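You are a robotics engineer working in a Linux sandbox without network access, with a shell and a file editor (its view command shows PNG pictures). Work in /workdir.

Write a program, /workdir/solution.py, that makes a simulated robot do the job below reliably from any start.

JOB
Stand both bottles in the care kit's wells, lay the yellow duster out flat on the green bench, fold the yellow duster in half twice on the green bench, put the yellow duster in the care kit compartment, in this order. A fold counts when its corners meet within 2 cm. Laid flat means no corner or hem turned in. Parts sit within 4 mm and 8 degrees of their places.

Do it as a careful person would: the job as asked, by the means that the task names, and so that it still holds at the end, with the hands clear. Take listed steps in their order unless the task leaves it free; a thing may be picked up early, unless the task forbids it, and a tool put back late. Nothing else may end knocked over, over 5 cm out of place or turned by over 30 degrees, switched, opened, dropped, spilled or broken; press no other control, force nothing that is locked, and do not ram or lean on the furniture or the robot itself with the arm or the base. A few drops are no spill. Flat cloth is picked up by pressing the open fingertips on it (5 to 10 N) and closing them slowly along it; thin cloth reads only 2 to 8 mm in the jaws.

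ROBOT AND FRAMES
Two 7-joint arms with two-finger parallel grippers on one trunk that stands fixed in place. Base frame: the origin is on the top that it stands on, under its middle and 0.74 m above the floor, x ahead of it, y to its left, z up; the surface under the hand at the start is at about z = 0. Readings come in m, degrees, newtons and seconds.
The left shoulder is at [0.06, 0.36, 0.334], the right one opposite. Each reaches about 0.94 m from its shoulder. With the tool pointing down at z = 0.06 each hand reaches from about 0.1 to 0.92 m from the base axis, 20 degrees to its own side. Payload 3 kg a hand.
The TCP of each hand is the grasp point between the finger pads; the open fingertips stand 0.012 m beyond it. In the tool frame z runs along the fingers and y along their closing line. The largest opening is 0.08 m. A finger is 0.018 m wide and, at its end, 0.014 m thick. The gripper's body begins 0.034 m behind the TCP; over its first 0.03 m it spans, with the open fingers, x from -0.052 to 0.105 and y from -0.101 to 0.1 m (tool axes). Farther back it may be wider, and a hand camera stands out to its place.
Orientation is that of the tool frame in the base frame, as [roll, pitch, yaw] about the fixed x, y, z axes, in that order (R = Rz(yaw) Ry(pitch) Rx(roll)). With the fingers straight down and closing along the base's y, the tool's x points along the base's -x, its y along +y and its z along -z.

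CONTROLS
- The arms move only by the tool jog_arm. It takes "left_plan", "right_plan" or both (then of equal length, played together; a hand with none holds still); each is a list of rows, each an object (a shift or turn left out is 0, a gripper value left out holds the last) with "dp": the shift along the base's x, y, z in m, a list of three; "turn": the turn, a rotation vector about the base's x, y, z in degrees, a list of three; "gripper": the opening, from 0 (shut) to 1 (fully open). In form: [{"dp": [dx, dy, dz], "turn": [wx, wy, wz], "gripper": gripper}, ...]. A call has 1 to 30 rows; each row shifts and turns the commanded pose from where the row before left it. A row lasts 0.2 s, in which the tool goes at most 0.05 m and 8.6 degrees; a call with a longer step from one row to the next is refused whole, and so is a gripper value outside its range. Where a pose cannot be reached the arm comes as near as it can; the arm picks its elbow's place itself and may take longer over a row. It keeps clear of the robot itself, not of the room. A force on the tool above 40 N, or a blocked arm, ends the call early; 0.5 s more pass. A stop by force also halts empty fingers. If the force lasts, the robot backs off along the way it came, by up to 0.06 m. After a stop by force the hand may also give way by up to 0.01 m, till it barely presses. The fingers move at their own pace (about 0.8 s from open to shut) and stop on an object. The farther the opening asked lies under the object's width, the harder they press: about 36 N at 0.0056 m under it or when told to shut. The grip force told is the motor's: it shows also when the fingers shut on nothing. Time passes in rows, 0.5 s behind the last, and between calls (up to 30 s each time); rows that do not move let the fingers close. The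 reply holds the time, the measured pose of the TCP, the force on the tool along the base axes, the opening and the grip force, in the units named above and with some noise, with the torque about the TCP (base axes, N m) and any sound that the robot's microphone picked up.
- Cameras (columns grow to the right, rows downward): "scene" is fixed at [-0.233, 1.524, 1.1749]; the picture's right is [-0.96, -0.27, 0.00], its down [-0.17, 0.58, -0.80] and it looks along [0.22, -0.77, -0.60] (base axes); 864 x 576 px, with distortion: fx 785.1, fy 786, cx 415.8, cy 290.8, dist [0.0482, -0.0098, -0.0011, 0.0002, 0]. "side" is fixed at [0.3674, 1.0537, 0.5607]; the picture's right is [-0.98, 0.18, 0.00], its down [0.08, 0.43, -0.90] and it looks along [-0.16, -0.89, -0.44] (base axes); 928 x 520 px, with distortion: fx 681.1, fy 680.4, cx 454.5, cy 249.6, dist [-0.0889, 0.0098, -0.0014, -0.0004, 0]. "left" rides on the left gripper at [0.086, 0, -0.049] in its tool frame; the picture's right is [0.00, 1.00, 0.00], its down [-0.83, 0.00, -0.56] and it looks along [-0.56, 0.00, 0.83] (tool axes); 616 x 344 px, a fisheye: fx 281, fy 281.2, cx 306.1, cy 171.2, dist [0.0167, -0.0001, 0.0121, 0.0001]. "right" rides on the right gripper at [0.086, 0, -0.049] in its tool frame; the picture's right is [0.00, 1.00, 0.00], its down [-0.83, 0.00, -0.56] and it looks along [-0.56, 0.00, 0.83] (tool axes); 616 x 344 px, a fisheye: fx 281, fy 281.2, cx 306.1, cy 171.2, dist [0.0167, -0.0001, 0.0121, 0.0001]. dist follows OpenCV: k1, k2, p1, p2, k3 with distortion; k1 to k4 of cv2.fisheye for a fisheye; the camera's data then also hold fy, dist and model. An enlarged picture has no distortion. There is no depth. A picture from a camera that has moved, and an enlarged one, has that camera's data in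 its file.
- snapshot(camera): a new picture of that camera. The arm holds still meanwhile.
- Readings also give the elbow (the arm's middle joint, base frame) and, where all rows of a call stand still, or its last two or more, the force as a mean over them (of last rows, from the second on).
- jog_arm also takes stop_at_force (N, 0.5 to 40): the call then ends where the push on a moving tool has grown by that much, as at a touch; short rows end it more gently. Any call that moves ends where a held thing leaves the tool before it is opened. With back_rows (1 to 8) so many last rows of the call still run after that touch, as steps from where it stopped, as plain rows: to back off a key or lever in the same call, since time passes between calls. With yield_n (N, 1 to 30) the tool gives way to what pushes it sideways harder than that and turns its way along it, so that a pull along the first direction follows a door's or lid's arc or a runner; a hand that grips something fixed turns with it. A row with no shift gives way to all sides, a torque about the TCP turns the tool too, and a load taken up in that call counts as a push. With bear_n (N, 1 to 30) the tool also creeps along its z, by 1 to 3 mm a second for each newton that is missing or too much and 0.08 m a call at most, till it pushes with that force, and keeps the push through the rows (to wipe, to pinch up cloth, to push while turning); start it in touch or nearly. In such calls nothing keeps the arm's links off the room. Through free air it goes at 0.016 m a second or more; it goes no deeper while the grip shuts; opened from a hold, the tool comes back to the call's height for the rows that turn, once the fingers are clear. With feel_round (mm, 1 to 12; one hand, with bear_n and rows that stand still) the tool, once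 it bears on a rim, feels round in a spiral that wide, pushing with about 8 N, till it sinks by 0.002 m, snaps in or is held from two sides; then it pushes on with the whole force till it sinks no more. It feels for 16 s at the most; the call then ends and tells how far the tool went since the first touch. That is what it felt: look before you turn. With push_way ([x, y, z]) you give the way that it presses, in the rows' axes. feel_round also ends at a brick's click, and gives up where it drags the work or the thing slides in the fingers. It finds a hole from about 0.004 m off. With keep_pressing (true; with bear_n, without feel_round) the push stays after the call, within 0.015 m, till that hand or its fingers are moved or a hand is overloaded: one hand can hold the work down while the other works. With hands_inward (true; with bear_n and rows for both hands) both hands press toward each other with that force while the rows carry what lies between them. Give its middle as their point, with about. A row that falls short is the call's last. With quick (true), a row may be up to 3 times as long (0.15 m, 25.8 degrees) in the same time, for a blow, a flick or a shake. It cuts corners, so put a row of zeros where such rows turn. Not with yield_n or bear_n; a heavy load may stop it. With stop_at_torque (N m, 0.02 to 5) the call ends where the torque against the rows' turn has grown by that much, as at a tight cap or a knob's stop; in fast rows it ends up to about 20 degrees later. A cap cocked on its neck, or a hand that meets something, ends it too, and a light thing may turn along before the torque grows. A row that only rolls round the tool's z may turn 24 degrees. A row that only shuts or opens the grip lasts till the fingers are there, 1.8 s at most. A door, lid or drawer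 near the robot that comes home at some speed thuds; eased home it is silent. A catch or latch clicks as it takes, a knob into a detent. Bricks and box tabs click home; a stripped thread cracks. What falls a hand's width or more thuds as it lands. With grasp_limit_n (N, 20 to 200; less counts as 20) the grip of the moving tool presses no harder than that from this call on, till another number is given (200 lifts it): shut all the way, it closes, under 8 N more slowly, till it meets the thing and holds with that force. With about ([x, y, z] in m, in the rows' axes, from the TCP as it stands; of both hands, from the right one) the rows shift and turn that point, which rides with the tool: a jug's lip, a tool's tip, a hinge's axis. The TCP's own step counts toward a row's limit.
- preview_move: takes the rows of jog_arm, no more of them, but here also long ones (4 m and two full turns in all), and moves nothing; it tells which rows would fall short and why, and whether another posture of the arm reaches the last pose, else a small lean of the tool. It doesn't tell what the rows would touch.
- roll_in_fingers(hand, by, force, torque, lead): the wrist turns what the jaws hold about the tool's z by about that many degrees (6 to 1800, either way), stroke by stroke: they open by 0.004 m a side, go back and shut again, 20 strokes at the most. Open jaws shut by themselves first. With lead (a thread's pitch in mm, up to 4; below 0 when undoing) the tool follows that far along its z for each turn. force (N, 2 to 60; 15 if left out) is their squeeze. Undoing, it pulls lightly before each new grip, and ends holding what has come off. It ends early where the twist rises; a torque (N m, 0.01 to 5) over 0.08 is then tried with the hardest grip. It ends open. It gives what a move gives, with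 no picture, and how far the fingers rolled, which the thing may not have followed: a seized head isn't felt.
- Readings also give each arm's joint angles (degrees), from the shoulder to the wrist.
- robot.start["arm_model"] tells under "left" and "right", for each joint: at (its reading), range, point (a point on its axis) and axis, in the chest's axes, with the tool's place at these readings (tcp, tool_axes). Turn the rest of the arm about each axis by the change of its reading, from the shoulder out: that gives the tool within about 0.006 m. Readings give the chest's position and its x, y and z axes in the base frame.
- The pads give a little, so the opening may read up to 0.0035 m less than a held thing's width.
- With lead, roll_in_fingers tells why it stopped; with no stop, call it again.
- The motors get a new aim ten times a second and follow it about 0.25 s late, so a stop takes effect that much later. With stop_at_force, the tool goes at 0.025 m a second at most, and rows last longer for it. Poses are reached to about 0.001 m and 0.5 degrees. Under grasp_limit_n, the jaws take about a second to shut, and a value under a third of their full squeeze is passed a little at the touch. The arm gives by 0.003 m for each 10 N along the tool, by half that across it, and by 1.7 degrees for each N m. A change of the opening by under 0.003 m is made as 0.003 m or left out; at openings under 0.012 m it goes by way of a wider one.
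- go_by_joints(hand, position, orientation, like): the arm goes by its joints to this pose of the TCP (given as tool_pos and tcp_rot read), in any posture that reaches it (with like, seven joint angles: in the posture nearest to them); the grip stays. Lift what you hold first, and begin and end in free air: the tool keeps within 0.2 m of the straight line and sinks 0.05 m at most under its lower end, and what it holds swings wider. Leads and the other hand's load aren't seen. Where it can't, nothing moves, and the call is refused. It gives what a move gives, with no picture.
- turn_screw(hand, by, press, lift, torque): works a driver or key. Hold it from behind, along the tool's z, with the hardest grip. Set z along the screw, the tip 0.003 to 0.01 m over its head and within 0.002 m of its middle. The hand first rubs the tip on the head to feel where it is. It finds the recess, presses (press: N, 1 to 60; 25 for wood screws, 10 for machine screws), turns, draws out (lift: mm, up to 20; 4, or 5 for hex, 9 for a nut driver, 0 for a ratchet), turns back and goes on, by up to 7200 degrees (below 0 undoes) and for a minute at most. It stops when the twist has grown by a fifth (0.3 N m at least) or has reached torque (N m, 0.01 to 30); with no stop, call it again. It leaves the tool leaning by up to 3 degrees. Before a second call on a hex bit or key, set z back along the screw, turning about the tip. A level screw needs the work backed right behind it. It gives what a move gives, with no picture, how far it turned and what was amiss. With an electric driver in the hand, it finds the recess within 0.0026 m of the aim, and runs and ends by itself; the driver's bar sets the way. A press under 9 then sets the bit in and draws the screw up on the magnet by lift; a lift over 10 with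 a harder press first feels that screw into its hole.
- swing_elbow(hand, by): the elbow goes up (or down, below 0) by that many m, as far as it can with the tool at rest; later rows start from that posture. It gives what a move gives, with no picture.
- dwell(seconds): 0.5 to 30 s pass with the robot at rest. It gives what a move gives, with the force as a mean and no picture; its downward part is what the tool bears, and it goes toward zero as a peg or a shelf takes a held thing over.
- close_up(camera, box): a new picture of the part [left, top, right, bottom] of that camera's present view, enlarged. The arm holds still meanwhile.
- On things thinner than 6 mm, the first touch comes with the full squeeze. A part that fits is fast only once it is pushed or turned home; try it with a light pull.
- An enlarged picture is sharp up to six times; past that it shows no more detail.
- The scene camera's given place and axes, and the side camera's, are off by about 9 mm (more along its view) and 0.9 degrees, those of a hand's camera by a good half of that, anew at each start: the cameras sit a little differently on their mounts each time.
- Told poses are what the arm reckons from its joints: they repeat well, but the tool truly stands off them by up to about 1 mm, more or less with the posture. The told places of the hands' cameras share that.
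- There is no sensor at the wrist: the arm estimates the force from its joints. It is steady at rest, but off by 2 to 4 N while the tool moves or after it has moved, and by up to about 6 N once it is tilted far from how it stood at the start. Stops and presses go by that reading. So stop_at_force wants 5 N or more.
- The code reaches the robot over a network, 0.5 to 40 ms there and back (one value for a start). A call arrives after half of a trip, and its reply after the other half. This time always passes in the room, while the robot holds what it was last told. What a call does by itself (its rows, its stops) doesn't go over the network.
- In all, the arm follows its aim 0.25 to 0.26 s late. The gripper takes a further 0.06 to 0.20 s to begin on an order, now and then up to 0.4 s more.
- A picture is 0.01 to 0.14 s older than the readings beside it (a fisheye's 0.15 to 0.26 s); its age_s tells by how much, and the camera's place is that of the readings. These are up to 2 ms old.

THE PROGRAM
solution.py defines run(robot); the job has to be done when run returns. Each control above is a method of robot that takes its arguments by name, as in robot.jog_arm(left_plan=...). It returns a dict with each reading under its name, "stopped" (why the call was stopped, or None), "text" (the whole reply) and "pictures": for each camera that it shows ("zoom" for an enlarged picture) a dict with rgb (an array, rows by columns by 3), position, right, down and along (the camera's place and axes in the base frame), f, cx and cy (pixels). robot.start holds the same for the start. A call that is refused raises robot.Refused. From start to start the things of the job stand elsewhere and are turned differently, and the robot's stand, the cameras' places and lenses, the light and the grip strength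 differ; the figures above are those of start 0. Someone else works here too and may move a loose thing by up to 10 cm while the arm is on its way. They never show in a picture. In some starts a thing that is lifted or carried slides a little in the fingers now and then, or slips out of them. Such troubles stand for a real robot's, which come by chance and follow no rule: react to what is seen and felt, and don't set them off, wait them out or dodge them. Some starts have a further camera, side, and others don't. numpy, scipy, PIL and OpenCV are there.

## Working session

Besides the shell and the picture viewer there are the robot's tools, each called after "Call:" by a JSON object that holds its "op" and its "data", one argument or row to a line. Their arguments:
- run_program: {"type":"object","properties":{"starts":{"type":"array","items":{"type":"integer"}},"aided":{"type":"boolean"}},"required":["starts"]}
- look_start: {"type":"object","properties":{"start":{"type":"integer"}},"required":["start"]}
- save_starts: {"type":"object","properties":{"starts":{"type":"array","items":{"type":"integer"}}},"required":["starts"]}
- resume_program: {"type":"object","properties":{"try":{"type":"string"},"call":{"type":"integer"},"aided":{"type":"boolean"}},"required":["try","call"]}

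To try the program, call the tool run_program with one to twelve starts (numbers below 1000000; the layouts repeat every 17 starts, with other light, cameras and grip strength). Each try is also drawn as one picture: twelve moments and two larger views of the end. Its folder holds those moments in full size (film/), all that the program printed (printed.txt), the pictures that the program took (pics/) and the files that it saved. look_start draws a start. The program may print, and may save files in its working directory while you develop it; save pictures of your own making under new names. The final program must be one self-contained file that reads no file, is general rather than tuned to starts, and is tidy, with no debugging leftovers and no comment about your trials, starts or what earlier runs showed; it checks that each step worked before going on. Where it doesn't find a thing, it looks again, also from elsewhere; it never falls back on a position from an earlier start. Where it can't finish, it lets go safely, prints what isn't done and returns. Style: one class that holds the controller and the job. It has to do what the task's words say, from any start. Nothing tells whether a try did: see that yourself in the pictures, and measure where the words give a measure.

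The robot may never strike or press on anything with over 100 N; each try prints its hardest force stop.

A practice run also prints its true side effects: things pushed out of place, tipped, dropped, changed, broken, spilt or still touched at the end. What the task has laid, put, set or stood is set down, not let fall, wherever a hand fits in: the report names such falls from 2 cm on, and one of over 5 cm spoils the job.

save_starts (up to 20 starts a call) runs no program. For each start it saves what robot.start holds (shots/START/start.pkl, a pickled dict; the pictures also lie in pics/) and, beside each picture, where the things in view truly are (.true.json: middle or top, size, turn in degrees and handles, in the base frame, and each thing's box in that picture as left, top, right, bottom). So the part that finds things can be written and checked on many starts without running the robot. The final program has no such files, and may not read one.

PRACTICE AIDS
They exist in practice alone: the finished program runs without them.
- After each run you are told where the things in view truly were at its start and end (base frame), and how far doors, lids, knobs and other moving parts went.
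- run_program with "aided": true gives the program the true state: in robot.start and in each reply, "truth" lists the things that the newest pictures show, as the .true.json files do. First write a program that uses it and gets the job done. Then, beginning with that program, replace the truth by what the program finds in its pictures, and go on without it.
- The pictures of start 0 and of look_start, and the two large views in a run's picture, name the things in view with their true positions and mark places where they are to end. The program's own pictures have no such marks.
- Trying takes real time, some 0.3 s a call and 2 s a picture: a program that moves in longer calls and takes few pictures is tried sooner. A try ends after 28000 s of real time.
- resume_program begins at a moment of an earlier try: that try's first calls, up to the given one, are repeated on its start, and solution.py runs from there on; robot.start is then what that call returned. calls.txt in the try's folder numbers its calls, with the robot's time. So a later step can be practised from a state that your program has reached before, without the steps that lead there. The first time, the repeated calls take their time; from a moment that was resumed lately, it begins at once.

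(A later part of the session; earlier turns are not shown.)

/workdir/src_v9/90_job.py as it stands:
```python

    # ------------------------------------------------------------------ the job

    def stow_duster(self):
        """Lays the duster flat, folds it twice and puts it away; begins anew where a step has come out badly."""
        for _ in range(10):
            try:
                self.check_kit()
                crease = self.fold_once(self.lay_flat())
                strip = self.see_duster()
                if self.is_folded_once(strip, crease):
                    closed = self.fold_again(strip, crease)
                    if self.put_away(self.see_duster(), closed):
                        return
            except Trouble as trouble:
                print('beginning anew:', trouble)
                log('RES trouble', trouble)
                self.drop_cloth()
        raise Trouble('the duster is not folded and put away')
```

```bash
cd /workdir; grep -n 'RES note' runs/090_start352/log.txt | tail -8; awk '/RES gap 0.029/{f=1} f' runs/090_start352/log.txt | cut -c1-200 | head -70
```

```text
829:RES note 27 slide 2.2 0.254 0.26 call 457 rt 2015
846:RES note 28 WAY 0 0.255 0.27 call 466 rt 2067
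857:RES note 29 drag 6.3 0.255 0.27 call 471 rt 2076
874:RES note 30 IN 0 0.224 0.22 call 480 rt 2139
881:RES note 31 slide 8.3 0.224 0.22 call 483 rt 2144
897:RES note 32 IN 0 0.235 0.23 call 491 rt 2182
926:RES note 33 hang 13.6 0.236 0.23 call 503 rt 2211
1021:RES note 34 hang 6.0 0.228 0.23 call 550 rt 2340
RES gap 0.029062862900960027
  #496 go_by_joints rt=2196 t=885.5
   swing right [  0.286  -0.328   0.348 105.     26.      0.      0.08 ] [ 29.83  -63.133  -0.    165.833 -25.178  84.949 -71.203] [29.8, -63.3, 0.0, 165.9, -25.2, 84.8, -71.0] [ 0.    -0.    -0.    -
  #497 close_up rt=2197 t=None
   kit score 0.07345476517154237 [  0.292  -0.364 -88.16 ] [(array([  0.286,  -0.37 , -87.74 ]), np.float32(0.36451462)), (array([  0.297,  -0.37 , -87.76 ]), np.float32(0.4105947))]
  #498 go_by_joints rt=2201 t=888.8
   swing right [ 0.332 -0.338  0.378  0.    26.     0.     0.08 ] [  3.427 -33.681  -0.    141.68    1.518  97.961   3.301] [3.2, -33.7, 0.3, 141.6, 1.6, 98.0, 3.4] [-0.     0.     0.    -0.154  0.   
  #499 close_up rt=2202 t=None
flat? 1.0 [0.158 0.152 0.164 0.138] 0.005294530287260333 [0.003 0.006 0.002 0.006] 0.49966642
  merits 0 [] [-0.9 -3.3 -2.5 -0.4 -0.6]
  option 17.0 0 {'left': array([  0.226,  -0.275,   0.014, -47.28 ,  10.   ,   0.   ,   0.05 ])}
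  option 24.8 1 {'right': array([  0.353,  -0.401,   0.014, 122.303,  10.   ,   0.   ,   0.05 ])}
  option 17.3 0 {'left': array([  0.228,  -0.275,   0.014, -53.776,  10.   ,   0.   ,   0.05 ])}
  option 31.2 0 {'left': array([  0.221,  -0.363,   0.014, -25.352,  10.   ,   0.   ,   0.05 ])}
  option 13.6 0 {'left': array([  0.365,  -0.287,   0.014, -24.331,   0.   ,   0.   ,   0.05 ])}
  #500 go_by_joints rt=2207 t=892.6
   swing right [ 0.5  -0.37  0.3   0.   10.    0.    0.08] [ -1.217 -10.645   0.    133.757  -0.23   66.888  -1.1  ] [1.3, -10.5, -2.4, 133.6, -0.5, 67.1, -0.9] [ 0.     0.     0.     0.091  0.2   -0.
  #501 go_by_joints rt=2210 t=895.1
   swing left [  0.365  -0.287   0.1   -24.331   0.      0.      0.05 ] [64.759 45.448  0.    85.595  0.004 48.951 40.423] [64.3, 45.7, 0.5, 84.9, -0.6, 49.7, 40.7] [-0.    -0.001  0.    -0.07   0.2  
  #502 jog_arm rt=2211 t=896.4 | l1 [0.3649, -0.2867, 0.0669] F=[0.2, 0.9, -0.8] o=0.0499 g=0.0
  #503 preview_move rt=2211 t=None
  preview every row is in reach
RES note 33 hang 13.6 0.236 0.23 call 503 rt 2211
  #504 jog_arm rt=2212 t=897.2 | l1 [0.3648, -0.2866, 0.0478] F=[0.3, 1.8, 0.0] o=0.0499 g=0.0
  #505 jog_arm rt=2214 t=898.3 | l9 [0.3644, -0.2867, 0.0422] F=[-1.0, 1.2, 0.5] o=0.0499 g=0.1
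  !! stopped in row 3 (left hand): the force on the tool changed by as much as was asked; the commanded pose now lies on the row's line, as far along as the tool got [] q=[64.3, 51.6, 0.6, 84.0, -0.9,
touch {'left': np.float64(0.0252)}
  #506 jog_arm rt=2215 t=899.1 | l1 [0.3653, -0.287, 0.0421] F=[-2.8, 3.2, 4.2] o=0.0499 g=0.3
  #507 jog_arm rt=2221 t=901.2 | l4 [0.3664, -0.2871, 0.0422] F=[-1.0, 0.2, 6.0] o=0.0 g=19.2
RES MOVED wooden care kit [0.292, -0.364, 0.015] [0.283, -0.386, 0.015] 0
RES MOVED white polish bottle [0.344, -0.462, 0.061] [0.333, -0.485, 0.061] 0
RES MOVED yellow oil bottle [0.248, -0.465, 0.054] [0.237, -0.488, 0.054] 0
RES pinch 0 {'left': (0.0, 19.2, array([  0.365,  -0.287, -24.331,   0.   ,   0.05 ]))}
  #508 jog_arm rt=2225 t=903.8 | l4 [0.3664, -0.2868, 0.0424] F=[-1.1, 0.5, 1.1] o=0.0499 g=0.1
RES MOVED white polish bottle [0.333, -0.485, 0.061] [0.334, -0.482, 0.061] 0
RES MOVED yellow oil bottle [0.237, -0.488, 0.054] [0.238, -0.485, 0.054] 0
  #509 jog_arm rt=2226 t=904.6 | l1 [0.3657, -0.2865, 0.0464] F=[0.1, 0.1, -0.2] o=0.0499 g=0.1
  #510 jog_arm rt=2227 t=905.5 | l1 [0.3657, -0.2865, 0.0464] F=[0.0, 0.3, -0.1] o=0.057 g=0.1
  #511 jog_arm rt=2229 t=906.8 | l9 [0.3658, -0.287, 0.0423] F=[1.2, -1.2, 1.4] o=0.057 g=0.1
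  !! stopped in row 3 (left hand): the force on the tool changed by as much as was asked; the commanded pose now lies on the row's line, as far along as the tool got [] q=[64.0, 51.8, 0.8, 83.7, -0.7,
touch {'left': np.float64(0.0253)}
  #512 jog_arm rt=2230 t=907.5 | l1 [0.3653, -0.2869, 0.0421] F=[2.1, -0.3, 3.2] o=0.057 g=0.4
  #513 jog_arm rt=2237 t=909.7 | l4 [0.3646, -0.2874, 0.0423] F=[-1.8, -0.2, 5.9] o=0.0 g=19.0
RES MOVED wooden care kit [0.284, -0.384, 0.015] [0.274, -0.406, 0.015] 0
RES MOVED white polish bottle [0.334, -0.483, 0.061] [0.324, -0.505, 0.061] 0
RES MOVED yellow oil bottle [0.238, -0.486, 0.054] [0.228, -0.507, 0.054] 0
RES pinch 1 {'left': (0.0, 19.0, array([  0.365,  -0.287, -24.331,   0.   ,   0.057]))}
  #514 jog_arm rt=2243 t=912.5 | l4 [0.3645, -0.2872, 0.0423] F=[0.1, 0.9, -0.4] o=0.057 g=0.1
  #515 jog_arm rt=2245 t=913.2 | l1 [0.3644, -0.2862, 0.0471] F=[0.5, 1.0, 0.0] o=0.057 g=0.2
  #516 jog_arm rt=2246 t=914.1 | l1 [0.3645, -0.2862, 0.0471] F=[0.6, 1.1, 0.0] o=0.0639 g=0.1
  #517 jog_arm rt=2254 t=916.6 | l9 [0.3647, -0.2869, 0.0212] F=[0.0, 1.9, 1.6] o=0.0639 g=0.1
  !! stopped in row 9 (left hand): the force on the tool changed by as much as was asked; the commanded pose now lies on the row's line, as far along as the tool got [] q=[64.0, 54.2, 0.9, 82.7, -1.0,
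touch {'left': np.float64(0.0042)}
  #518 jog_arm rt=2256 t=917.4 | l1 [0.3649, -0.2869, 0.0206] F=[-1.4, 0.4, 4.2] o=0.0639 g=0.0
  #519 jog_arm rt=2269 t=919.9 | l4 [0.3653, -0.2867, 0.0205] F=[-0.8, 1.0, 4.9] o=0.013 g=26.2
RES MOVED wooden care kit [0.274, -0.407, 0.015] [0.272, -0.42, 0.015] 0
RES MOVED white polish bottle [0.324, -0.505, 0.062] [0.321, -0.519, 0.062] 0
RES MOVED yellow oil bottle [0.228, -0.508, 0.054] [0.225, -0.521, 0.054] 0
RES pinch 2 {'left': (0.013, 26.2, array([  0.365,  -0.287, -24.331,   0.   ,   0.064]))}
  #520 jog_arm rt=2285 t=922.4 | l30 [0.3751, -0.0751, 0.3016] F=[0.7, 1.4, -0.5] o=0.0 g=20.1
  !! stopped in row 10 (left hand): the held thing left the tool; the commanded pose is now the measured one [] q=[54.6, 0.0, -0.5, 123.2, -0.2, 56.7, 30.0] [1.3, -10.7, -2.4, 133.8, -0.6, 66.9, -0.8]
RES MOVED wooden care kit [0.272, -0.42, 0.015] [0.305, -0.155, 0.015] 0
RES MOVED white polish bottle [0.321, -0.519, 0.062] [0.317, -0.266, 0.062] 0
RES MOVED yellow oil bottle [0.225, -0.521, 0.054] [0.227, -0.234, 0.054] 1
  #521 jog_arm rt=2287 t=924.9 | l8 [0.3757, -0.0746, 0.1] F=[-0.5, 1.8, 0.3] o=0.04 g=0.1
  #522 go_by_joints rt=2289 t=926.7
   swing right [ 0.332 -0.337  0.378  0.    26.     0.     0.08 ] [  3.582 -33.67    0.    141.672   1.587  97.953   3.449] [3.0, -34.1, 0.4, 142.0, 1.8, 97.6, 3.3] [-0.     0.     0.    -0.123 -0.4  
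  #523 go_by_joints rt=2291 t=929.2
   swing left [ 0.5   0.37  0.3   0.   10.    0.    0.08] [ -1.231 -10.639   0.    133.758  -0.236  66.874  -1.125] [-0.6, -10.8, -0.6, 133.9, -0.2, 66.6, -1.1] [-0.     0.     0.001  0.008 -0.3    0.
  #524 jog_arm rt=2292 t=930.4 | l1 [0.4998, 0.37, 0.3004] F=[0.5, 1.4, 0.2] o=0.08 g=0.0
```

```bash
cd /workdir; cat src/70_fold.py src/80_stow.py src/90_job.py
```

```text
    # ------------------------------------------------------------------ folding the duster

    @staticmethod
    def fold_stops(length, ground):
        """Stops on which two halves that hang this long are trailed down briskly, so that their hems don't turn under."""
        travel = 1.25 * length + 0.05
        return [(short, height + ground) for short, height in (
            (travel, length + 0.045), (travel, length + 0.016), (travel - 0.07, length - 0.02),
            (travel - 0.13, length - 0.07), (0.057, 0.03), (0.025, 0.012), (0, 0.004))]

    def trail_down(self, legs, forward, release):
        """Lays the hanging halves down, and lets go by (ahead, rise, opening) steps that sweep the crease over."""
        if (self.move({**legs[0], 'step': 0.02}, {'rows': 3}, *legs[1:-1], step=0.1, quick=True)
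                and self.move(legs[-1], {'rows': 1}, step=0.02)):
            opened = [{hand: changed(pose, pose[:2] + forward * ahead, pose[2] + rise, opening=opening)
                       for hand, pose in legs[-1].items()} for ahead, rise, opening in release]
            self.move(*opened[:-1], {'rows': 2}, {**opened[-1], 'step': 0.01})
            self.move({hand: changed(pose, z=TRAVEL_HEIGHT) for hand, pose in opened[-1].items()})

    @staticmethod
    def astride(middle, forward, z, pitch, tip=0.0, opening=0.0):
        """Both hands at the long edges of a strip that runs forward, their wrists leaning apart and tipped forward."""
        return {hand: tipped(pose_of(middle + SIDE[hand] * ASTRIDE / 2 * across(forward), z, bearing(forward) - 90 * SIDE[hand],
                                     pitch, opening=opening), forward, tip) for hand in HANDS}

    def lack_at(self, leg, shifts):
        """By how much the arms lack room with a leg shifted by each of these steps."""
        tracks = {hand: changed(np.tile(pose, (len(shifts), 1)), pose[:2] + shifts) for hand, pose in leg.items()}
        return np.maximum(0.012 - self.pair_margins(tracks), 0)

    def strip_place(self):
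        """Where the duster, folded once and lying along x, leaves the arms room for the second fold."""
        middles = grid(np.arange(0.34, 0.44, 0.01), np.arange(-0.02, 0.22, 0.01))
        patch = grid(*[np.linspace(-1, 1, 9)] * 2) * [DUSTER / 2, DUSTER / 4]
        lack = (self.lack_at(self.astride(np.zeros(2), heading(0), 0.014, -18, opening=WIDE_PINCH), middles)
                + np.maximum(0.06 - self.ground_room(middles[:, None] + patch).min(axis=1), 0))
        return middles[np.argmin(np.linalg.norm(middles - (0.41, 0.03), axis=1) + 10 * lack)]

    def fold_once(self, duster):
        """Lifts the duster along its middle, so that its halves hang side by side, and trails them down as one.

        The corner that curls is kept away from the bench in both folds where that can be.
        Returns the direction from the open edge to the crease.
        """
        middle, stops = self.strip_place(), self.fold_stops((duster['size'].mean() - PINCH) / 2, 2 * LAYER)
        ways, courses, curling = [], [], self.curling_corners(duster) - duster['middle']
        for turns, angle in itertools.product(range(4), (90, 270)):
            corners, forward = np.roll(duster['quad'], turns, axis=0), heading(angle)
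            ends = np.array([corners[:2].mean(axis=0), corners[2:].mean(axis=0)])
            ahead = -across(unit(ends[1] - ends[0]))
            turn, points = wrapped(angle - bearing(ahead)), ends + 0.018 * unit(ends[::-1] - ends) - 0.002 * ahead
            beneath = curling[np.argmax(curling @ ahead)]
            if abs(turn) < 135:
                path = self.path_to(middle + forward * (DUSTER / 4 - PINCH / 2), forward, stops)
                near_kit = np.maximum(0.04 - self.off_kit(path[0][:2] + np.outer(np.linspace(-0.5, 0.5, 9), [DUSTER, 0])), 0)
                poses = [pose_of(point, 0.014, bearing(ahead) - 90, opening=PINCH) for point in points]
                cost = abs(turn) / 60 + 100 * near_kit.max() + 4 * (beneath @ self.laid < 0) + 12 * (turned(beneath, turn)[0] < 0)
                ways.append((cost, self.carry_tracks(poses, turn, path, np.linalg.norm(points[0] - points[1])), [0, 0]))
                courses.append(forward)
        index, legs = self.approach(self.plans_for(ways), 3 * WORST_COST)
        if not legs:
            raise Trouble('the flat duster is out of reach')
        log('RES fold1', middle, courses[index], 'curling', curling + duster['middle'], 'laid', self.laid, ways[index][0])
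        if self.pinch(legs[0], 0.016) and self.move(*shut(legs[1:3]), step=0.012) and self.move(*shut(legs[3:5]), step=0.025):
            self.duster_place = middle
            legs = self.stretched(shut(legs[5:]), np.linalg.norm(self.aim[LEFT][:2] - self.aim[RIGHT][:2]) + 0.02)
            self.trail_down(legs, courses[index], ((0.008, 0, 0.02), (0.018, 0, 0.04), (0.028, 0, 0.056), (0.04, 0.003, 0.056)))
        self.drop_cloth()
        return courses[index]

    def plan_landing(self, middle, stops):
        """The direction, and the legs, on which both hands have most room to trail the twice folded duster down."""
        ends, plans = grid(np.arange(0.38, 0.54, 0.01), np.arange(-0.1, 0.29, 0.02)), []
        patch = grid(np.linspace(-stops[0][0] - 0.02, SWEEP, 8), np.linspace(-0.27, 0.27, 5) * DUSTER)
        for angle in range(-30, 31, 10):
            forward = heading(angle)
            points = self.path_to(np.zeros(2), forward, [*stops, (-SWEEP, stops[-1][1])])
            lacks = [self.lack_at(self.astride(point[:2], forward, point[2], -12, 12), ends) for point in points[1:]]
            crowded = np.maximum(0.03 - self.ground_room(ends[:, None] + turned(patch, angle)).min(axis=1), 0)
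            costs = 100 * (sum(lacks) + 4 * (lacks[-1] + crowded)) + 2 * np.linalg.norm(ends - middle, axis=1) + abs(angle) / 100
            plans.append((costs.min(), forward, ends[np.argmin(costs)]))
        cost, forward, end = min(plans, key=lambda plan: plan[0])
        log('RES landing', round(cost, 1), forward, end)
        return forward, [self.astride(point[:2], forward, point[2], -12, 12) for point in self.path_to(end, forward, stops)]

    def fold_again(self, strip, crease):
        """Lifts the strip across its middle, and trails both halves down away from the robot.

        Returns the direction from the four corners to the corner where the creases meet.
        """
        by_y = strip['quad'][np.argsort(-strip['quad'][:, 1])]
        edges = np.array([by_y[:2].mean(axis=0), by_y[2:].mean(axis=0)])
        ahead = -across(unit(edges[0] - edges[1]))
        middle = edges.mean(axis=0) + 0.005 * (crease - ahead)
        poses = self.astride(middle, ahead, 0.014, -18, opening=WIDE_PINCH)
        forward, legs = self.plan_landing(middle, self.fold_stops((strip['size'][1] - WIDE_PINCH) / 2, 4 * LAYER))
        self.note(poses, 0)
        if not self.feasible([poses, *legs], 0.015):
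            raise Trouble('there is no room for the second fold')
        low, high = ({hand: changed(pose, z=z, opening=0.0) for hand, pose in poses.items()} for z in (0.11, legs[0][LEFT][2]))
        if (self.travel(self.above(poses, 0.05)) and self.pinch(poses, 0.016, depth=0.004)
                and self.move({**low, 'step': 0.012}, high, legs[0], step=0.02)):
            self.duster_place = (legs[-1][LEFT][:2] + legs[-1][RIGHT][:2]) / 2 - 0.04 * forward
            self.trail_down(legs[1:], forward, ((0.006, 0, 0.024), (SWEEP, 0.002, 0.024)))
        self.drop_cloth()
        return unit(forward + np.sign(crease[1]) * across(forward))

    def corner_tips(self, duster, toward):
        """The tips that the layers of the folded duster show, from close by, at its corner in this direction."""
        corner = max(duster['frame'], key=lambda point: point @ toward)
        point, count, cell = corner + 0.015 * unit(duster['middle'] - corner), 400, 0.0003
        distance = 0.2 if self.off_kit(point) > 0.05 else 0.24
        view = self.look_at(LEFT if point[1] > 0 else RIGHT, raised(point, 0.005), distance, None, 200)
        self.note_close(view, point, duster)
        origin = point - count * cell / 2
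        mask = (top_view(view, view['yellow'], origin, (count, count), cell, 0.003) > 0.5).astype(np.uint8)
        outlines = cv2.findContours(cv2.morphologyEx(mask, cv2.MORPH_OPEN, disc(1)), cv2.RETR_EXTERNAL, cv2.CHAIN_APPROX_NONE)[0]
        if not outlines:
            return np.zeros((0, 2))
        points = origin + cell * cv2.approxPolyDP(max(outlines, key=len), 2.2, True)[:, 0, ::-1]
        before, after = points - np.roll(points, 1, axis=0), np.roll(points, -1, axis=0) - points
        convex = (dot(before[:, ::-1] * [-1, 1], after) > 0) & (angle_between(unit(before), unit(after)) > 40)
        return points[convex & (np.linalg.norm(points - point, axis=1) < 0.05)]

    def is_folded_once(self, strip, crease):
        """Whether the duster is a neat strip, with the corners at both ends well within what a fold allows."""
        log('RES strip', strip['size'], round(strip['fill'], 3))
        along = unit(max(strip['frame'][1:3] - strip['frame'][:2], key=np.linalg.norm))
        return (np.abs(strip['size'] - [0.162, 0.321]).max() < 0.009 and strip['fill'] > 0.935
                and all(span_of(self.corner_tips(strip, way * along - crease)) < 0.7 * FOLD_GAP for way in (1, -1)))

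    @staticmethod
    def is_packet(duster):
        """Whether the duster has roughly the shape that two folds give it."""
        return 0.135 < duster['size'][0] and duster['size'][1] < 0.195 and duster['fill'] > 0.78

    def is_folded_twice(self, packet, closed):
        """Whether all four corners meet, with some allowance for each that hides under the others."""
        log('RES packet', packet['size'], round(packet['fill'], 3), round(packet['area'], 3))
        if np.abs(packet['size'] - 0.165).max() > 0.011 or packet['fill'] < 0.91:
            return False
        tips = self.corner_tips(packet, -closed)
        log('RES tips', len(tips), round(span_of(tips) * 1000, 1))
        return len(tips) > 0 and span_of(tips) + 0.0015 * max(4 - len(tips), 0) < FOLD_GAP

    def unfold(self, duster, toward):
        """Spreads a badly folded duster by the top layer alone, along a hem from its open corner in this direction."""
        if duster['fill'] < 0.8 or duster['size'][0] < 0.13:
            return
        quad = np.roll(duster['quad'], -np.argmax(duster['quad'] @ toward), axis=0)
        for end, beside in sorted([quad[[1, 3]], quad[[3, 1]]], key=lambda ends: -np.linalg.norm(ends[0] - quad[0])):
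            along, inward = unit(end - quad[0]), unit(beside - quad[0])
            spots = [self.corner_spot(point + 0.008 * (way * along + inward), way * along, inward, ONE_LAYER, NARROW_PINCH)
                     for point, way in ((quad[0], 1), (end, -1))]
            if self.spread(spots, inward, 2 * WORST_COST):
                return

    # ------------------------------------------------------------------ putting the duster away

    def slide_way(self, packet, goal, turn):
        """The cost and the (x, y, turn) stops of a way on which the folded duster slides clear of everything."""
        start, rim = packet['middle'], packet['frame'] - packet['middle']
        rim = np.concatenate([rim, rim / 3, (rim + np.roll(rim, 1, axis=0)) / 2])
        vias = grid(*(mean + np.arange(-5, 6) * 0.04 for mean in (start + goal) / 2), [0, turn / 2, turn])
        share = np.linspace(0, 1, 7)[:, None, None]
        first, last = np.append(start, 0), np.append(goal, turn)
        stops = np.concatenate([first + (vias - first) * share[:-1], vias + (last - vias) * share])
        angles = np.radians(stops[..., 2, None, None])
        points = stops[..., None, :2] + np.cos(angles) * rim + np.sin(angles) * rim[:, ::-1] * [-1, 1]
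        room = self.ground_room(points).min(axis=-1)
        lack = np.maximum(0.015 - room, 0) + 0.1 * (room <= 0)
        costs = 100 * lack.sum(axis=0) + 2 * np.linalg.norm(np.diff(stops[..., :2], axis=0), axis=-1).sum(axis=0)
        return costs.min(), stops[::2, np.argmin(costs)]

    def stroke_plans(self, stops):
        """Yields the plans on which one hand slides the folded duster through as many of the stops as it can."""
        for count in range(len(stops), 1, -1):
            track = np.array([pose_of(stop[:2], 0.02, stop[2], opening=0.06) for stop in stops[:count]])
            ways = [(0, [changed(track, yaw=track[:, 3] + angle)], [0]) for angle in range(0, 180, 20)]
            yield from (plan for plan in itertools.islice(self.plans_for(ways, 0.1), 2) if self.feasible(plan[2]))

    def slide(self, stops):
        """Presses open fingertips on the folded duster's middle and slides it through (x, y, turn) stops.

        Returns through how many degrees it was turned.
        """
        done = 0
        while done < len(stops) - 1:
            legs = self.approach(self.stroke_plans(stops[done:]), np.inf, len(stops))[1]
            if not legs:
                break
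            (hand, pressed), = self.press(legs[0], 0.025, 0.0008).items()
            self.move(*(self.above(leg, pressed[2] - self.touch_height(pressed)) for leg in legs[1:]), step=0.02)
            self.duster_place = self.aim[hand][:2]
            self.move({hand: changed(self.aim[hand], z=TRAVEL_HEIGHT)})
            done += len(legs) - 1
        return stops[done, 2]

    def entry(self, angle):
        """For the folded duster coming from this side of the kit: where its middle waits, where the drag ends,
        and by how much it brushes a bottle on the way."""
        middle, outward = COMPARTMENT_MIDDLE - [0.012 * abs(np.sin(np.radians(angle))), 0], heading(angle)
        diamond = turned(SQUARE * DUSTER / 4, angle + 45)
        diamond = np.concatenate([diamond + (np.roll(diamond, 1, axis=0) - diamond) * share for share in (0, 0.25, 0.5, 0.75)])
        back = next(back for back in np.arange(0.15, 0.4, 0.005)
                    if (np.abs(middle + back * outward + diamond) - KIT_HALF).max(axis=1).min() > 0.032)
        ahead = min(0.085, *((COMPARTMENT_HALF - 0.025) / np.maximum(np.abs(outward), 0.01)))
        passing = min(abs((bottle['well'] - middle) @ across(outward)) - bottle['radius'] for bottle in BOTTLES.values())
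        brush = max(0.115 - passing, 0) * (outward[0] > 0)
        return self.on_kit(middle + back * outward), self.on_kit(middle - ahead * outward), brush

    @staticmethod
    def drag_ways(tip, forward, end, cost=0.0):
        """Ways on which the jaws take the folded duster's closed corner and draw it over the kit's rim."""
        start = tip - BEAK * forward
        stops = ((start, 0.014, 0), (start + 0.015 * forward, 0.055, 0), (0.72 * start + 0.28 * end, 0.07, 0.5),
                 (0.5 * start + 0.5 * end, 0.07, 1), (end - 0.06 * forward, 0.065, 1), (end, 0.034, 1))
        return [(cost + abs(twist) / 15, [np.array([
            pose_of(xy, z, bearing(forward) + twist * share, opening=0.078 if z < 0.02 else 0.03) for xy, z, share in stops])], [0])
            for twist in (0, -35, 35)]

    def plan_entry(self, packet, closed, barred):
        """The stops of the slide, the end of the drag and the side of the kit by which the duster gets into it.

        Sides near the barred ones are shunned.
        """
        ways, courses = [], []
        for angle, farther in itertools.product(range(60, 301, 15), (0.0, 0.08)):
            forward, (waiting, end, brush) = -heading(angle + self.kit[2]), self.entry(angle)
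            waiting = waiting - farther * forward
            cost, stops = self.slide_way(packet, waiting, wrapped(bearing(forward) - bearing(closed)))
            if cost < 5:
                cost += (abs(wrapped(angle - 45, 90)) / 45 + 10 * farther + 150 * brush
                         + sum(max(40 - abs(angle - side), 0) for side in barred))
                ways += self.drag_ways(waiting + DUSTER / 8 ** 0.5 * forward, forward, end, cost)
                courses += [(stops, end, angle)] * 3
        for cost, index, legs in self.plans_for(ways, 0.02):
            if self.feasible(legs):
                log('RES entry', round(cost, 1), courses[index][1:], index % 3, list(legs[0]))
                return courses[index]
        raise Trouble('there is no room to draw the duster into the care kit')

    def draw_in(self, tip, closed, end):
        """Takes the folded duster by its closed corner and draws it into the compartment. Returns whether it was tried."""
        plans = self.plans_for(self.drag_ways(tip, closed, end), 0.02)
        legs = self.approach((plan for plan in plans if self.feasible(plan[2], 0.005)), np.inf, 6)[1]
        if legs and self.pinch(legs[0], 0.012, depth=0.0):
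            if self.move({**shut(legs)[1], 'step': 0.012}, *shut(legs[2:]), step=0.018):
                self.duster_place = self.on_kit(COMPARTMENT_MIDDLE)
        self.drop_cloth()
        return bool(legs)

    def overhang_of(self, packet):
        """How far the folded duster's middle, and its outline, lie beyond the compartment's walls."""
        return [(np.abs(turned(points - self.on_kit(COMPARTMENT_MIDDLE), -self.kit[2])) - COMPARTMENT_HALF).max()
                for points in (packet['middle'], packet['outline'])]

    def put_away(self, packet, closed):
        """Slides the folded duster next to the kit, its closed corner first, and draws it into the compartment.

        Returns how far apart its corners are seen to lie there, or None if it has not got there in shape.
        """
        stops, end, side, kit, barred, allowed = None, None, None, self.kit, [], 0.002
        for _ in range(12):
            tip = max(packet['frame'], key=lambda corner: corner @ closed)
            closed = unit(tip - packet['middle'])
            middle, outline = self.overhang_of(packet)
            log('RES overhang', round(middle, 3), round(outline, 3), packet['size'], round(packet['fill'], 3))
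            self.note(what='IN' if middle < -0.03 else 'WAY')
            if not self.is_packet(packet):
                return None
            if outline < allowed:
                return span_of(self.corner_tips(packet, -closed))
            if middle < -0.03:
                allowed += 0.008
                turn = wrapped(self.kit[2] - bearing(packet['frame'][1] - packet['frame'][0]), 90)
                stops = np.linspace([*packet['middle'], 0], [*self.on_kit(COMPARTMENT_MIDDLE), turn], 3)
                closed = turned(closed, self.slide(stops))
            else:
                self.check_kit()
                waits = (end is not None and np.linalg.norm(self.kit[:2] - kit[:2]) < 0.008
                         and closed @ unit(end - tip) > 0.93 and np.linalg.norm(packet['middle'] - stops[-1, :2]) < 0.03)
                if not (waits and self.draw_in(tip, closed, end)):
                    barred += [side] if waits else []
                    (stops, end, side), kit = self.plan_entry(packet, closed, barred), self.kit
                    closed = turned(closed, self.slide(stops))
            packet = self.see_duster()
            if self.off_kit(packet['middle']) < 0.05:
                self.follow_kit([packet['view']])
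        return None

    # ------------------------------------------------------------------ the job

    def time_left(self):
        return PATIENCE - (time.monotonic() - self.began)

    def fold_and_put_away(self):
        """One round with the duster. Returns how far apart its corners lie in the compartment, or None.

        A fold that has come out badly is opened again, unless there is no time for another round.
        """
        self.check_kit()
        crease = self.fold_once(self.lay_flat())
        strip = self.see_duster()
        self.note(what='F1')
        if not self.is_folded_once(strip, crease) and (self.time_left() > ROUND_TIME or strip['size'][0] < 0.13):
            return self.unfold(strip, turned(-crease, 45))
        closed = self.fold_again(strip, crease)
        packet = self.see_duster()
        self.note(what='F2')
        if not self.is_folded_twice(packet, closed) and self.time_left() > ROUND_TIME:
            return self.unfold(packet, -closed)
        return self.put_away(packet, closed)

    def stow_duster(self):
        """Lays the duster flat, folds it twice and puts it away; begins anew where a step has come out badly."""
        mishaps = 0
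        while self.time_left() > 0 and mishaps < 12:
            try:
                gap = self.fold_and_put_away()
                log('RES gap', gap)
            except (Trouble, self.robot.Refused) as trouble:
                print('beginning anew:', trouble)
                log('RES trouble', trouble)
                self.drop_cloth()
                mishaps, gap = mishaps + 1, None
            if gap is not None and gap < FOLD_GAP + 0.002:
                return
            if gap is not None and self.time_left() < ROUND_TIME:
                raise Trouble('the duster is put away, but its corners lie %.0f mm apart' % (1000 * gap))
        raise Trouble('the duster is not folded and put away')

    def work(self):
        """Does the job, or as much of it as can be done in order, and takes the hands away."""
        steps = [(self.survey, (), 'find the things')]
        steps += [(self.stow_bottle, (name,), 'stand the %s in its well' % name) for name in BOTTLES]
        steps += [(self.stow_duster, (), 'lay the duster flat, fold it twice and put it in the compartment'),
                  (self.check_bottles, (), 'see that the bottles still stand in their wells')]
        try:
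            while steps:
                steps[0][0](*steps[0][1])
                steps.pop(0)
        except (Trouble, self.robot.Refused) as trouble:
            print('stopped:', trouble)
            print('not done:', '; '.join(step[2] for step in steps))
        self.drop_cloth()
        self.travel({})
```

```bash
cd /workdir; cat src/60_cloth.py
```

```text
    # ------------------------------------------------------------------ handling the duster

    def off_kit(self, points):
        """How far points on the bench are from the kit."""
        return np.linalg.norm(np.maximum(np.abs(turned(points - self.kit[:2], -self.kit[2])) - KIT_HALF, 0), axis=-1)

    def ground_room(self, points):
        """How far points on the bench are from anything that stands on it."""
        cells = np.clip(np.rint((points - MAP_ORIGIN) / MAP_CELL).astype(int), 0, np.array(MAP_SHAPE) - 1)
        return np.minimum(self.room[cells[..., 0], cells[..., 1]], self.off_kit(points))

    def place_for(self, size, wish):
        """The middle of a free patch of bench of this size (along x and y), as little beside the wished one as can be."""
        middles = grid([wish[0]], np.arange(-0.1, 0.3, 0.01))
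        patch = grid(*(np.linspace(-length / 2, length / 2, 12) for length in size))
        room = self.ground_room(middles[:, None] + patch).min(axis=1)
        return middles[np.argmin(np.linalg.norm(middles - wish, axis=1) + 5 * np.maximum(0.06 - room, 0))]

    def touch_height(self, pose):
        """The TCP's height when the fingertips touch the bare bench, or the kit's floor."""
        inside = np.all(np.abs(turned(pose[:2] - self.kit[:2], -self.kit[2])) < KIT_HALF)
        return 0.012 * np.cos(np.radians(pose[4])) + 0.007 * abs(np.sin(np.radians(pose[4]))) + KIT_FLOOR * inside

    def above(self, poses, height):
        """These poses with the fingertips at a height over the ground."""
        return {hand: changed(pose, z=self.touch_height(pose) + height) for hand, pose in poses.items()}

    def holds_cloth(self, hand):
        return self.aim[hand][6] < 0.01 and self.state[hand + '_opening'] > 0.0008

    def press(self, poses, clear, depth):
        """Lowers each hand from a clear height till it meets the cloth, and presses it in by depth."""
        self.move(self.above(poses, clear))
        near, floor = self.above(poses, min(clear, 0.008)), self.above(poses, min(0.0003, 0.0028 - depth))
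        for hand in poses:
            self.move({hand: near[hand], 'step': 0.005}, {hand: floor[hand], 'step': 0.002}, stop_at_force=7)
        log('touch', {h: round(self.measured(h)[2] - self.touch_height(poses[h]), 4) for h in poses})
        pressed = {hand: changed(pose, z=max(self.measured(hand)[2] - depth, pose[2])) for hand, pose in floor.items()}
        self.move(pressed)
        return pressed

    def work_jaws(self, poses, openings, still=(0, 0)):
        """Takes pressed jaws through {hand: openings}; a finger on the side that still points to stays in place."""
        self.move(*({hand: changed(pose, pose[:2] + np.multiply(still, pose[6] - opening) / 2, opening=opening)
                     for (hand, pose), opening in zip(poses.items(), stage)}
                    for stage in zip(*map(openings.get, poses))), {'rows': 1})

    def pinch(self, poses, clear, readings=None, depth=0.0025):
        """Presses the open fingertips on the cloth and closes them. Returns whether all hands then hold cloth.

        A hand whose jaws read outside their range of readings wipes its pleat out and tries a wider or narrower one.
        """
        hands, readings = list(poses), dict(zip(poses, readings or [ANY_LAYERS] * 2))
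        for attempt in range(3):
            pressed = self.press(poses, clear, depth)
            self.pinch_width.update({hand: pose[6] for hand, pose in poses.items()})
            openings = {hand: [*np.linspace(pose[6], 0.013, 3), 0.0] for hand, pose in poses.items()}
            self.work_jaws(pressed, {hand: stages[1:] for hand, stages in openings.items()})
            for _ in range(3):
                self.move({hand: changed(self.aim[hand], z=self.aim[hand][2] + 0.002, opening=0.0) for hand in poses
                           if self.state['stopped'] or (self.state[hand + '_finger_force'] < 12
                                                        and self.state[hand + '_opening'] > 0.004)}, {'rows': 3})
            log('RES pinch', attempt, {h: (self.state[h + '_opening'], self.state[h + '_finger_force'], poses[h][[0, 1, 3, 4, 6]]) for h in poses})
            lack = {hand: np.sign(np.clip(reading, *readings[hand]) - reading)
                    for hand in poses for reading in [self.state[hand + '_opening']]}
            poses = {hand: changed(pose, opening=min(pose[6] + 0.007 * lack[hand], FULL_OPENING))
                     for hand, pose in poses.items() if lack[hand]}
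            if attempt == 2 or not poses:
                break
            self.work_jaws({hand: pressed[hand] for hand in poses}, {hand: openings[hand][-2::-1] for hand in poses})
            self.move(self.above({hand: self.aim[hand] for hand in poses}, clear))
        return all(map(self.holds_cloth, hands))

    def drop_cloth(self):
        """Lowers whatever cloth is held to the bench, opens the jaws and lifts the hands."""
        hands = [hand for hand in HANDS if self.aim[hand][6] == 0 or self.aim[hand][2] < 0.08]
        if hands:
            low, high = self.leaned({hand: [changed(self.aim[hand], z=z) for z in (0.024, TRAVEL_HEIGHT)] for hand in hands})
            self.move({hand: low[hand] for hand in hands if self.holds_cloth(hand) and self.aim[hand][2] > 0.04})
            opened = {hand: changed(self.aim[hand], opening=max(self.aim[hand][6], 0.04)) for hand in hands}
            self.move(opened, {'rows': 2}, {hand: changed(high[hand], opening=opened[hand][6]) for hand in hands})

    @staticmethod
    def carry_tracks(poses, turn, path, apart):
        """Tracks that lift the cloth at these poses, turn it, and take the middle of the hands along a path."""
        centre = np.mean([pose[:2] for pose in poses], axis=0)
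        top = path[0][2]
        stops = [(centre + (path[0][:2] - centre) * share, z, share, None)
                 for share, z in ((0, 0.014), (0, 0.1), (0.33, 0.7 * top), (0.66, top), (1, top))]
        stops += [(point[:2], point[2], 1, apart) for point in path[1:]]
        return [np.array([changed(pose, z=z, yaw=pose[3] + turn * share, xy=xy + turned(
            pose[:2] - centre if width is None else unit(pose[:2] - centre) * width / 2, turn * share))
            for xy, z, share, width in stops]) for pose in poses]

    @staticmethod
    def path_to(end, forward, stops):
        """The TCP's points at stops, each a distance short of the end and a height of the fingertips."""
        return [raised(end - forward * short, 0.012 + height) for short, height in stops]

    @staticmethod
    def glide(length, travel):
        """Stops on which cloth that hangs this long touches the bench on the move, and trails behind."""
        return [(travel, length + 0.05), (travel, length + 0.015), (travel - 0.09, length - 0.03), (0.33 * travel, 0.45 * length)]

    def stretched(self, legs, widest):
        """Draws the hands apart till the cloth is taut. Returns the legs with the hands that far apart."""
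        line = self.aim[LEFT][:2] - self.aim[RIGHT][:2]
        wider = unit(line) * np.clip((widest - np.linalg.norm(line)) / 2, 0.003, 0.06)
        self.move({hand: changed(self.aim[hand], xy=self.aim[hand][:2] + SIDE[hand] * wider) for hand in HANDS},
                  step=0.003, stop_at_force=6)
        apart = np.linalg.norm(self.aim[LEFT][:2] - self.aim[RIGHT][:2]) - 0.004
        log('RES stretch', round(np.linalg.norm(line), 3), round(apart, 3), self.state['left_wrist_force'], self.state['right_wrist_force'])
        return self.leaned({hand: [changed(leg[hand], xy=(leg[LEFT][:2] + leg[RIGHT][:2] + SIDE[hand] * apart * unit(line)) / 2)
                                   for leg in legs] for hand in HANDS}, SMOOTH)

    # ------------------------------------------------------------------ laying the duster flat

    @staticmethod
    def tip_spot(duster, tip):
        """A pinch across a tip of the outline: its pose, by how much its yaw may differ, and what the jaws may read."""
        outline = duster['outline']
        inward = unit(outline[np.linalg.norm(outline - tip, axis=1) < 0.05].mean(axis=0) - tip)
        return pose_of(tip + 0.018 * inward, 0.014, bearing(inward), opening=0.05), 35, ANY_LAYERS

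    @staticmethod
    def corner_spot(point, along, inward, readings=ANY_LAYERS, width=PINCH):
        """A pinch in a corner, for carrying the hem that runs along from it."""
        return pose_of(point + (HEM_INSET + width / 2) * inward + (FINGER_HALF + 0.001) * along, 0.014,
                       bearing(inward) - 90, opening=width), 0, readings

    def hang_out(self, spot):
        """Lifts the duster by one spot and trails it out along y, which brings a corner to its far end.

        Returns where the spot has come to lie, or None.
        """
        pose, play, _ = spot
        middle = self.place_for((0.16, 0.44), (0.4, 0.12))
        ends = [middle + 0.2 * forward for forward in np.array([[0, -1], [0, 1]])]
        paths = [self.path_to(end, unit(end - middle), self.glide(0.4, 0.5) + [(0.03, 0.05), (0, 0.012)]) for end in ends]
        ways = [(20 * np.maximum(0.1 - self.off_kit(path[0][:2]), 0), self.carry_tracks([pose], 0, path, None), [play])
                for path in paths]
        index, legs = self.approach(self.plans_for(ways), WORST_COST)
        if not legs:
            return None
        if self.pinch(legs[0], 0.03) and self.move(*shut(legs[1:])):
            self.duster_place = middle
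        self.drop_cloth()
        return ends[index]

    def spread(self, spots, inward, limit=WORST_COST):
        """Lifts the duster by two spots, stretches it between the hands and trails it out along x.

        For a hem, inward is the direction from it into the cloth. Returns whether it was tried.
        """
        poses, plays, readings = zip(*spots)
        line = poses[0][:2] - poses[1][:2]
        if inward is None:
            widest, ahead, stops = 0.39, 0.09, self.glide(0.2, 0.27) + [(0.02, 0.03), (0, 0.012)]
        else:
            widest, ahead, stops = 0.285, 0.05 - HEM_INSET, LANDING
        apart = np.clip(widest, np.linalg.norm(line), np.linalg.norm(line) + 0.05)
        ways, courses = [], []
        for angle, side, shift in itertools.product((0, 25, -25, 180, 155, 205), (90, -90), (0.035, 0, -0.035, -0.07)):
            turn, forward = wrapped(angle + side - bearing(line)), heading(angle)
            trails = inward is None or turned(inward, turn) @ forward < 0
            if trails and abs(turn) < 120 and abs(shift - 0.03 * forward[0]) < 0.07:
                middle = self.place_for((0.24, apart + 0.02), (0.39 + 0.01 * forward[0] + shift, 0.02))
                path = self.path_to(middle + ahead * forward, forward, stops)
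                ways.append((abs(turn) / 90 + 30 * abs(shift) + 6 * abs(forward[1]),
                             self.carry_tracks(poses, turn, path, apart), plays))
                courses.append((middle, forward))
        index, legs = self.approach(self.plans_for(ways), limit)
        if not legs:
            return False
        if self.pinch(legs[0], 0.012, readings=readings) and self.move(*shut(legs[1:5])):
            self.duster_place, self.laid = courses[index]
            legs = self.stretched(shut(legs[4:]), widest + 0.03)
            if inward is None:
                self.move(*legs[1:-1], {'rows': 1}, {**self.above(legs[-1], stops[-1][1]), 'step': 0.008}, step=0.035)
            elif self.move(legs[0]) and self.land(legs[1:]):
                openings = {hand: np.linspace(0, self.pinch_width[hand] + 0.002, 4)[1:] for hand in HANDS}
                self.work_jaws(self.press(legs[-1], 0.005, 0.002), openings, -self.laid)
        self.drop_cloth()
        return True

    def land(self, legs):
        """Lays the hanging duster down briskly, so that its hem flies back and doesn't turn under."""
        return (self.move({**legs[0], 'step': 0.04}, {'rows': 1}, *legs[1:-1], step=0.1, quick=True)
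                and self.move({**self.above(legs[-1], 0.005), 'step': 0.008}))

    def tug(self, duster, second):
        """Presses the fingertips on the most pleated hem, or on the one opposite, and draws it outward.

        Returns whether it was tried.
        """
        hems = [np.roll(duster['quad'], -index, axis=0) for index in range(4)]
        depths = np.array([np.linalg.norm(hem[2:].mean(axis=0) - hem[:2].mean(axis=0)) for hem in hems])
        shares = grid(np.linspace(0.05, 0.95, 30), np.linspace(0.04, 0.4, 90))
        pleats = [np.mean(self.shading_at(duster, hem[0] + shares @ (hem[[1, 3]] - hem[0])) ** 2) for hem in hems]
        index = (np.argmax(pleats * np.exp(-depths / 0.006)) + 2 * second) % 4
        along = unit(hems[index][1] - hems[index][0])
        outward, way = -across(along), max(depths.max(), DUSTER - 0.01) - depths[index] + 0.035
        tracks = [np.array([pose_of(corner + 0.04 * side * along + (gone - 0.008) * outward, 0.014, bearing(outward), opening=0.05)
                            for gone in (0, way)]) for corner, side in zip(hems[index], (1, -1))]
        legs = self.approach(self.plans_for([(0, tracks, [0, 0])], STEADY), 3 * WORST_COST)[1]
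        if not legs:
            return False
        self.tugged = duster['area']
        pressed = self.press(legs[0], 0.01, 0.0012)
        self.move({hand: changed(pose, z=pressed[hand][2]) for hand, pose in legs[1].items()}, {'rows': 1}, step=0.015)
        self.drop_cloth()
        return True

    def hem_options(self, duster):
        """(merit, two spots, direction into the cloth) of the hems by which the duster can be lifted.

        A merit is the log odds of having the duster's own hem and corners there, rather than folds.
        """
        options, outline, spread_out = [], duster['outline'], duster['area'] > 0.65
        layers = ANY_LAYERS if spread_out else ONE_LAYER

        def merit_of(corner, side):
            patch = corner['point'] + grid(*[np.arange(0.007, 0.06, 0.001)] * 2) @ np.array(corner['sides'])
            return corner['merit'] + corner['hems'][side] - spread_out * np.percentile(self.shading_at(duster, patch), 97) / 0.03

        def whole(along):
            return np.clip((np.ptp(duster['quad'] @ along) - np.ptp(duster['quad'] @ across(along))) / 0.02, -0.8, 0.8)

        for corner, side in itertools.product(duster['corners'], (0, 1)):
            along = unit(corner['ends'][side] - corner['point'])
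            inward = across(along) * (1, -1)[side]
            offsets = outline - corner['point']
            reach = np.where(np.abs(offsets @ inward) < 0.025 + 0.12 * offsets @ along, offsets @ along, 0)
            end, length = outline[np.argmax(reach)], reach.max()
            if corner['runs'][side] < 0.07 or not 0.22 < length < 0.335:
                continue
            spot, merit = self.corner_spot(corner['point'], along, corner['sides'][1 - side], layers), merit_of(corner, side)
            mate = min(duster['corners'], key=lambda other: np.linalg.norm(other['point'] - end))
            if np.linalg.norm(mate['point'] - end) < 0.03 and merit_of(mate, 1 - side) > -0.5 and length > 0.27:
                options.append((1.5 + (merit + merit_of(mate, 1 - side)) / 2 + spread_out * whole(along),
                                [spot, self.corner_spot(mate['point'], -along, mate['sides'][side], layers)], inward))
            elif not spread_out or merit > 0:
                options.append((merit - 9 * abs(length - 0.29) - spread_out, [spot, self.tip_spot(duster, end)], inward))
        if spread_out:
            options += [(1.5 - duster['missing'][[index, index - 1]].sum() / 0.02, *self.frame_hem(duster, index))
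                        for index in range(4)]
        return options

    def frame_hem(self, duster, index):
        """The two spots of the hem that ends at this corner of a spread duster, and the direction into the cloth."""
        frame, outline = duster['frame'][[index - 1, index]], duster['outline']
        along = unit(frame[1] - frame[0])
        nearest = [outline[np.argmin(np.linalg.norm(outline - point, axis=1))] for point in frame]
        return [self.corner_spot(point, way * along, across(along)) for point, way in zip(nearest, (1, -1))], across(along)

    def turn_out(self, anchor, forward):
        """Flips a hem or corner that lies turned back: one fingertip holds the cloth, the other pushes forward."""
        openings = np.linspace(0.008, FULL_OPENING, 10)
        track = np.array([pose_of(anchor + forward * opening / 2, 0.018, bearing(forward) - 90, opening=opening)
                          for opening in openings[[0, -1]]])
        legs = self.approach(self.plans_for([(0, [track], [0])], STEADY), 2 * WORST_COST)[1]
        if legs:
            (hand, pose), = self.press(legs[0], 0.018, 0.002).items()
            self.move(*({hand: tipped(changed(pose, pose[:2] + forward * (opening - openings[0]) / 2, opening=opening), forward,
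                                      -np.degrees(0.0008 / (opening + 0.014)))} for opening in openings), {'rows': 2})
            self.move({hand: changed(self.aim[hand], z=TRAVEL_HEIGHT)})

    @staticmethod
    def is_flat(duster, leeway):
        """Whether the duster is a full, smooth square with straight hems and four sharp corners."""
        log('flat?', leeway, duster['sides'], duster['waviness'], duster['missing'], duster['relief'])
        return (DUSTER - duster['sides'].min() < min(0.007 * leeway, 0.011) and duster['waviness'] < 0.0052 * leeway
                and duster['missing'].max() < min(0.0072 * leeway, 0.009) and duster['relief'] < 0.11 * leeway ** 2)

    def touch_up(self, duster, tried):
        """Mends a nearly flat duster by a means that isn't yet in the list of those tried. Returns whether there was one.

        A turned corner is wiped out, and a pleat is tugged out.
        """
        if duster['area'] < 0.62 or duster['fill'] < 0.84:
            return False
        for index in np.argsort(-duster['missing']):
            corner, outward = duster['quad'][index], unit(duster['quad'][index] - duster['middle'])
            way = tuple(np.sign(turned(outward, 20)))
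            if 0.0072 <= duster['missing'][index] < 0.035 and way not in tried:
                tried.append(way)
                self.turn_out(corner - (2 * duster['missing'][index] + 0.03) * outward, outward)
                return True
        while duster['missing'].max() < 0.011 and tried.count('tug') < 2:
            tried.append('tug')
            if self.tug(duster, tried.count('tug') == 2 and duster['area'] < self.tugged + 0.018):
                return True
        return False

    def draw_home(self, duster):
        """Slides a spread duster by its leading edge to where both arms reach it well. Returns whether it lay far off."""
        shift = self.place_for((DUSTER, DUSTER), (0.39, 0.03)) - duster['middle']
        if duster['area'] < 0.73 or np.linalg.norm(shift) < 0.04:
            return False
        lead = duster['middle'] + 0.12 * unit(shift)
        self.slide(np.linspace([*lead, 0], [*(lead + 1.2 * shift), 0], 3))
        return True

    def lay_flat(self):
        """Lifts the duster and trails it out, by ever better spots, till it lies flat.

        Hung by any spot it shows a corner, hung by that the opposite one, and spread by both a hem.
        """
        best, stalled, hangs, tried, held, leeway = 0.0, 0, 0, [], np.array([0.4, -0.5]), 1.0
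        while self.time_left() > 0:
            duster = self.see_duster()
            if self.is_flat(duster, leeway):
                return duster
            leeway = min(leeway + 0.04 * (duster['area'] > 0.94), 1.5)
            if self.touch_up(duster, tried):
                continue
            tried = []
            best, stalled = (duster['area'], 0) if duster['area'] > min(best + 0.045, 0.73) else (best, stalled + 1)
            outline = duster['outline'][::2]
            apart = np.linalg.norm(outline[:, None] - outline, axis=2)
            tips = [self.tip_spot(duster, outline[index]) for index in np.unravel_index(np.argmax(apart), apart.shape)]
            options = [option for option in self.hem_options(duster) if option[0] > stalled - 0.3 or duster['area'] > 0.73]
            options = sorted(options, key=lambda option: self.chance.normal(-option[0], 0.25))[:4]
            if hangs and apart.max() > 0.365 - 0.02 * hangs:
                options.append((0, tips, None))
            log('  merits', stalled, [round(o[0], 1) for o in options], np.round([c['merit'] for c in duster['corners']], 1))
            if stalled < 4 and (any(self.spread(*option[1:]) for option in options) or self.draw_home(duster)):
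                hangs = 0
                continue
            corners = sorted(duster['corners'], key=lambda corner: -corner['merit'])
            spots = [self.tip_spot(duster, corner['tip']) for corner in corners
                     if corner['merit'] > 0.8 and min(corner['runs']) > 0.03]
            spots = (spots + sorted(tips, key=lambda spot: -np.linalg.norm(spot[0][:2] - held))) * (hangs < 4)
            ends = map(self.hang_out, spots + [self.tip_spot(duster, point) for point in self.chance.choice(outline, 6)])
            held = next((end for end in ends if end is not None), held)
            best, hangs = 0.0, hangs % 4 + 1
        raise Trouble('the duster does not lie flat')
```

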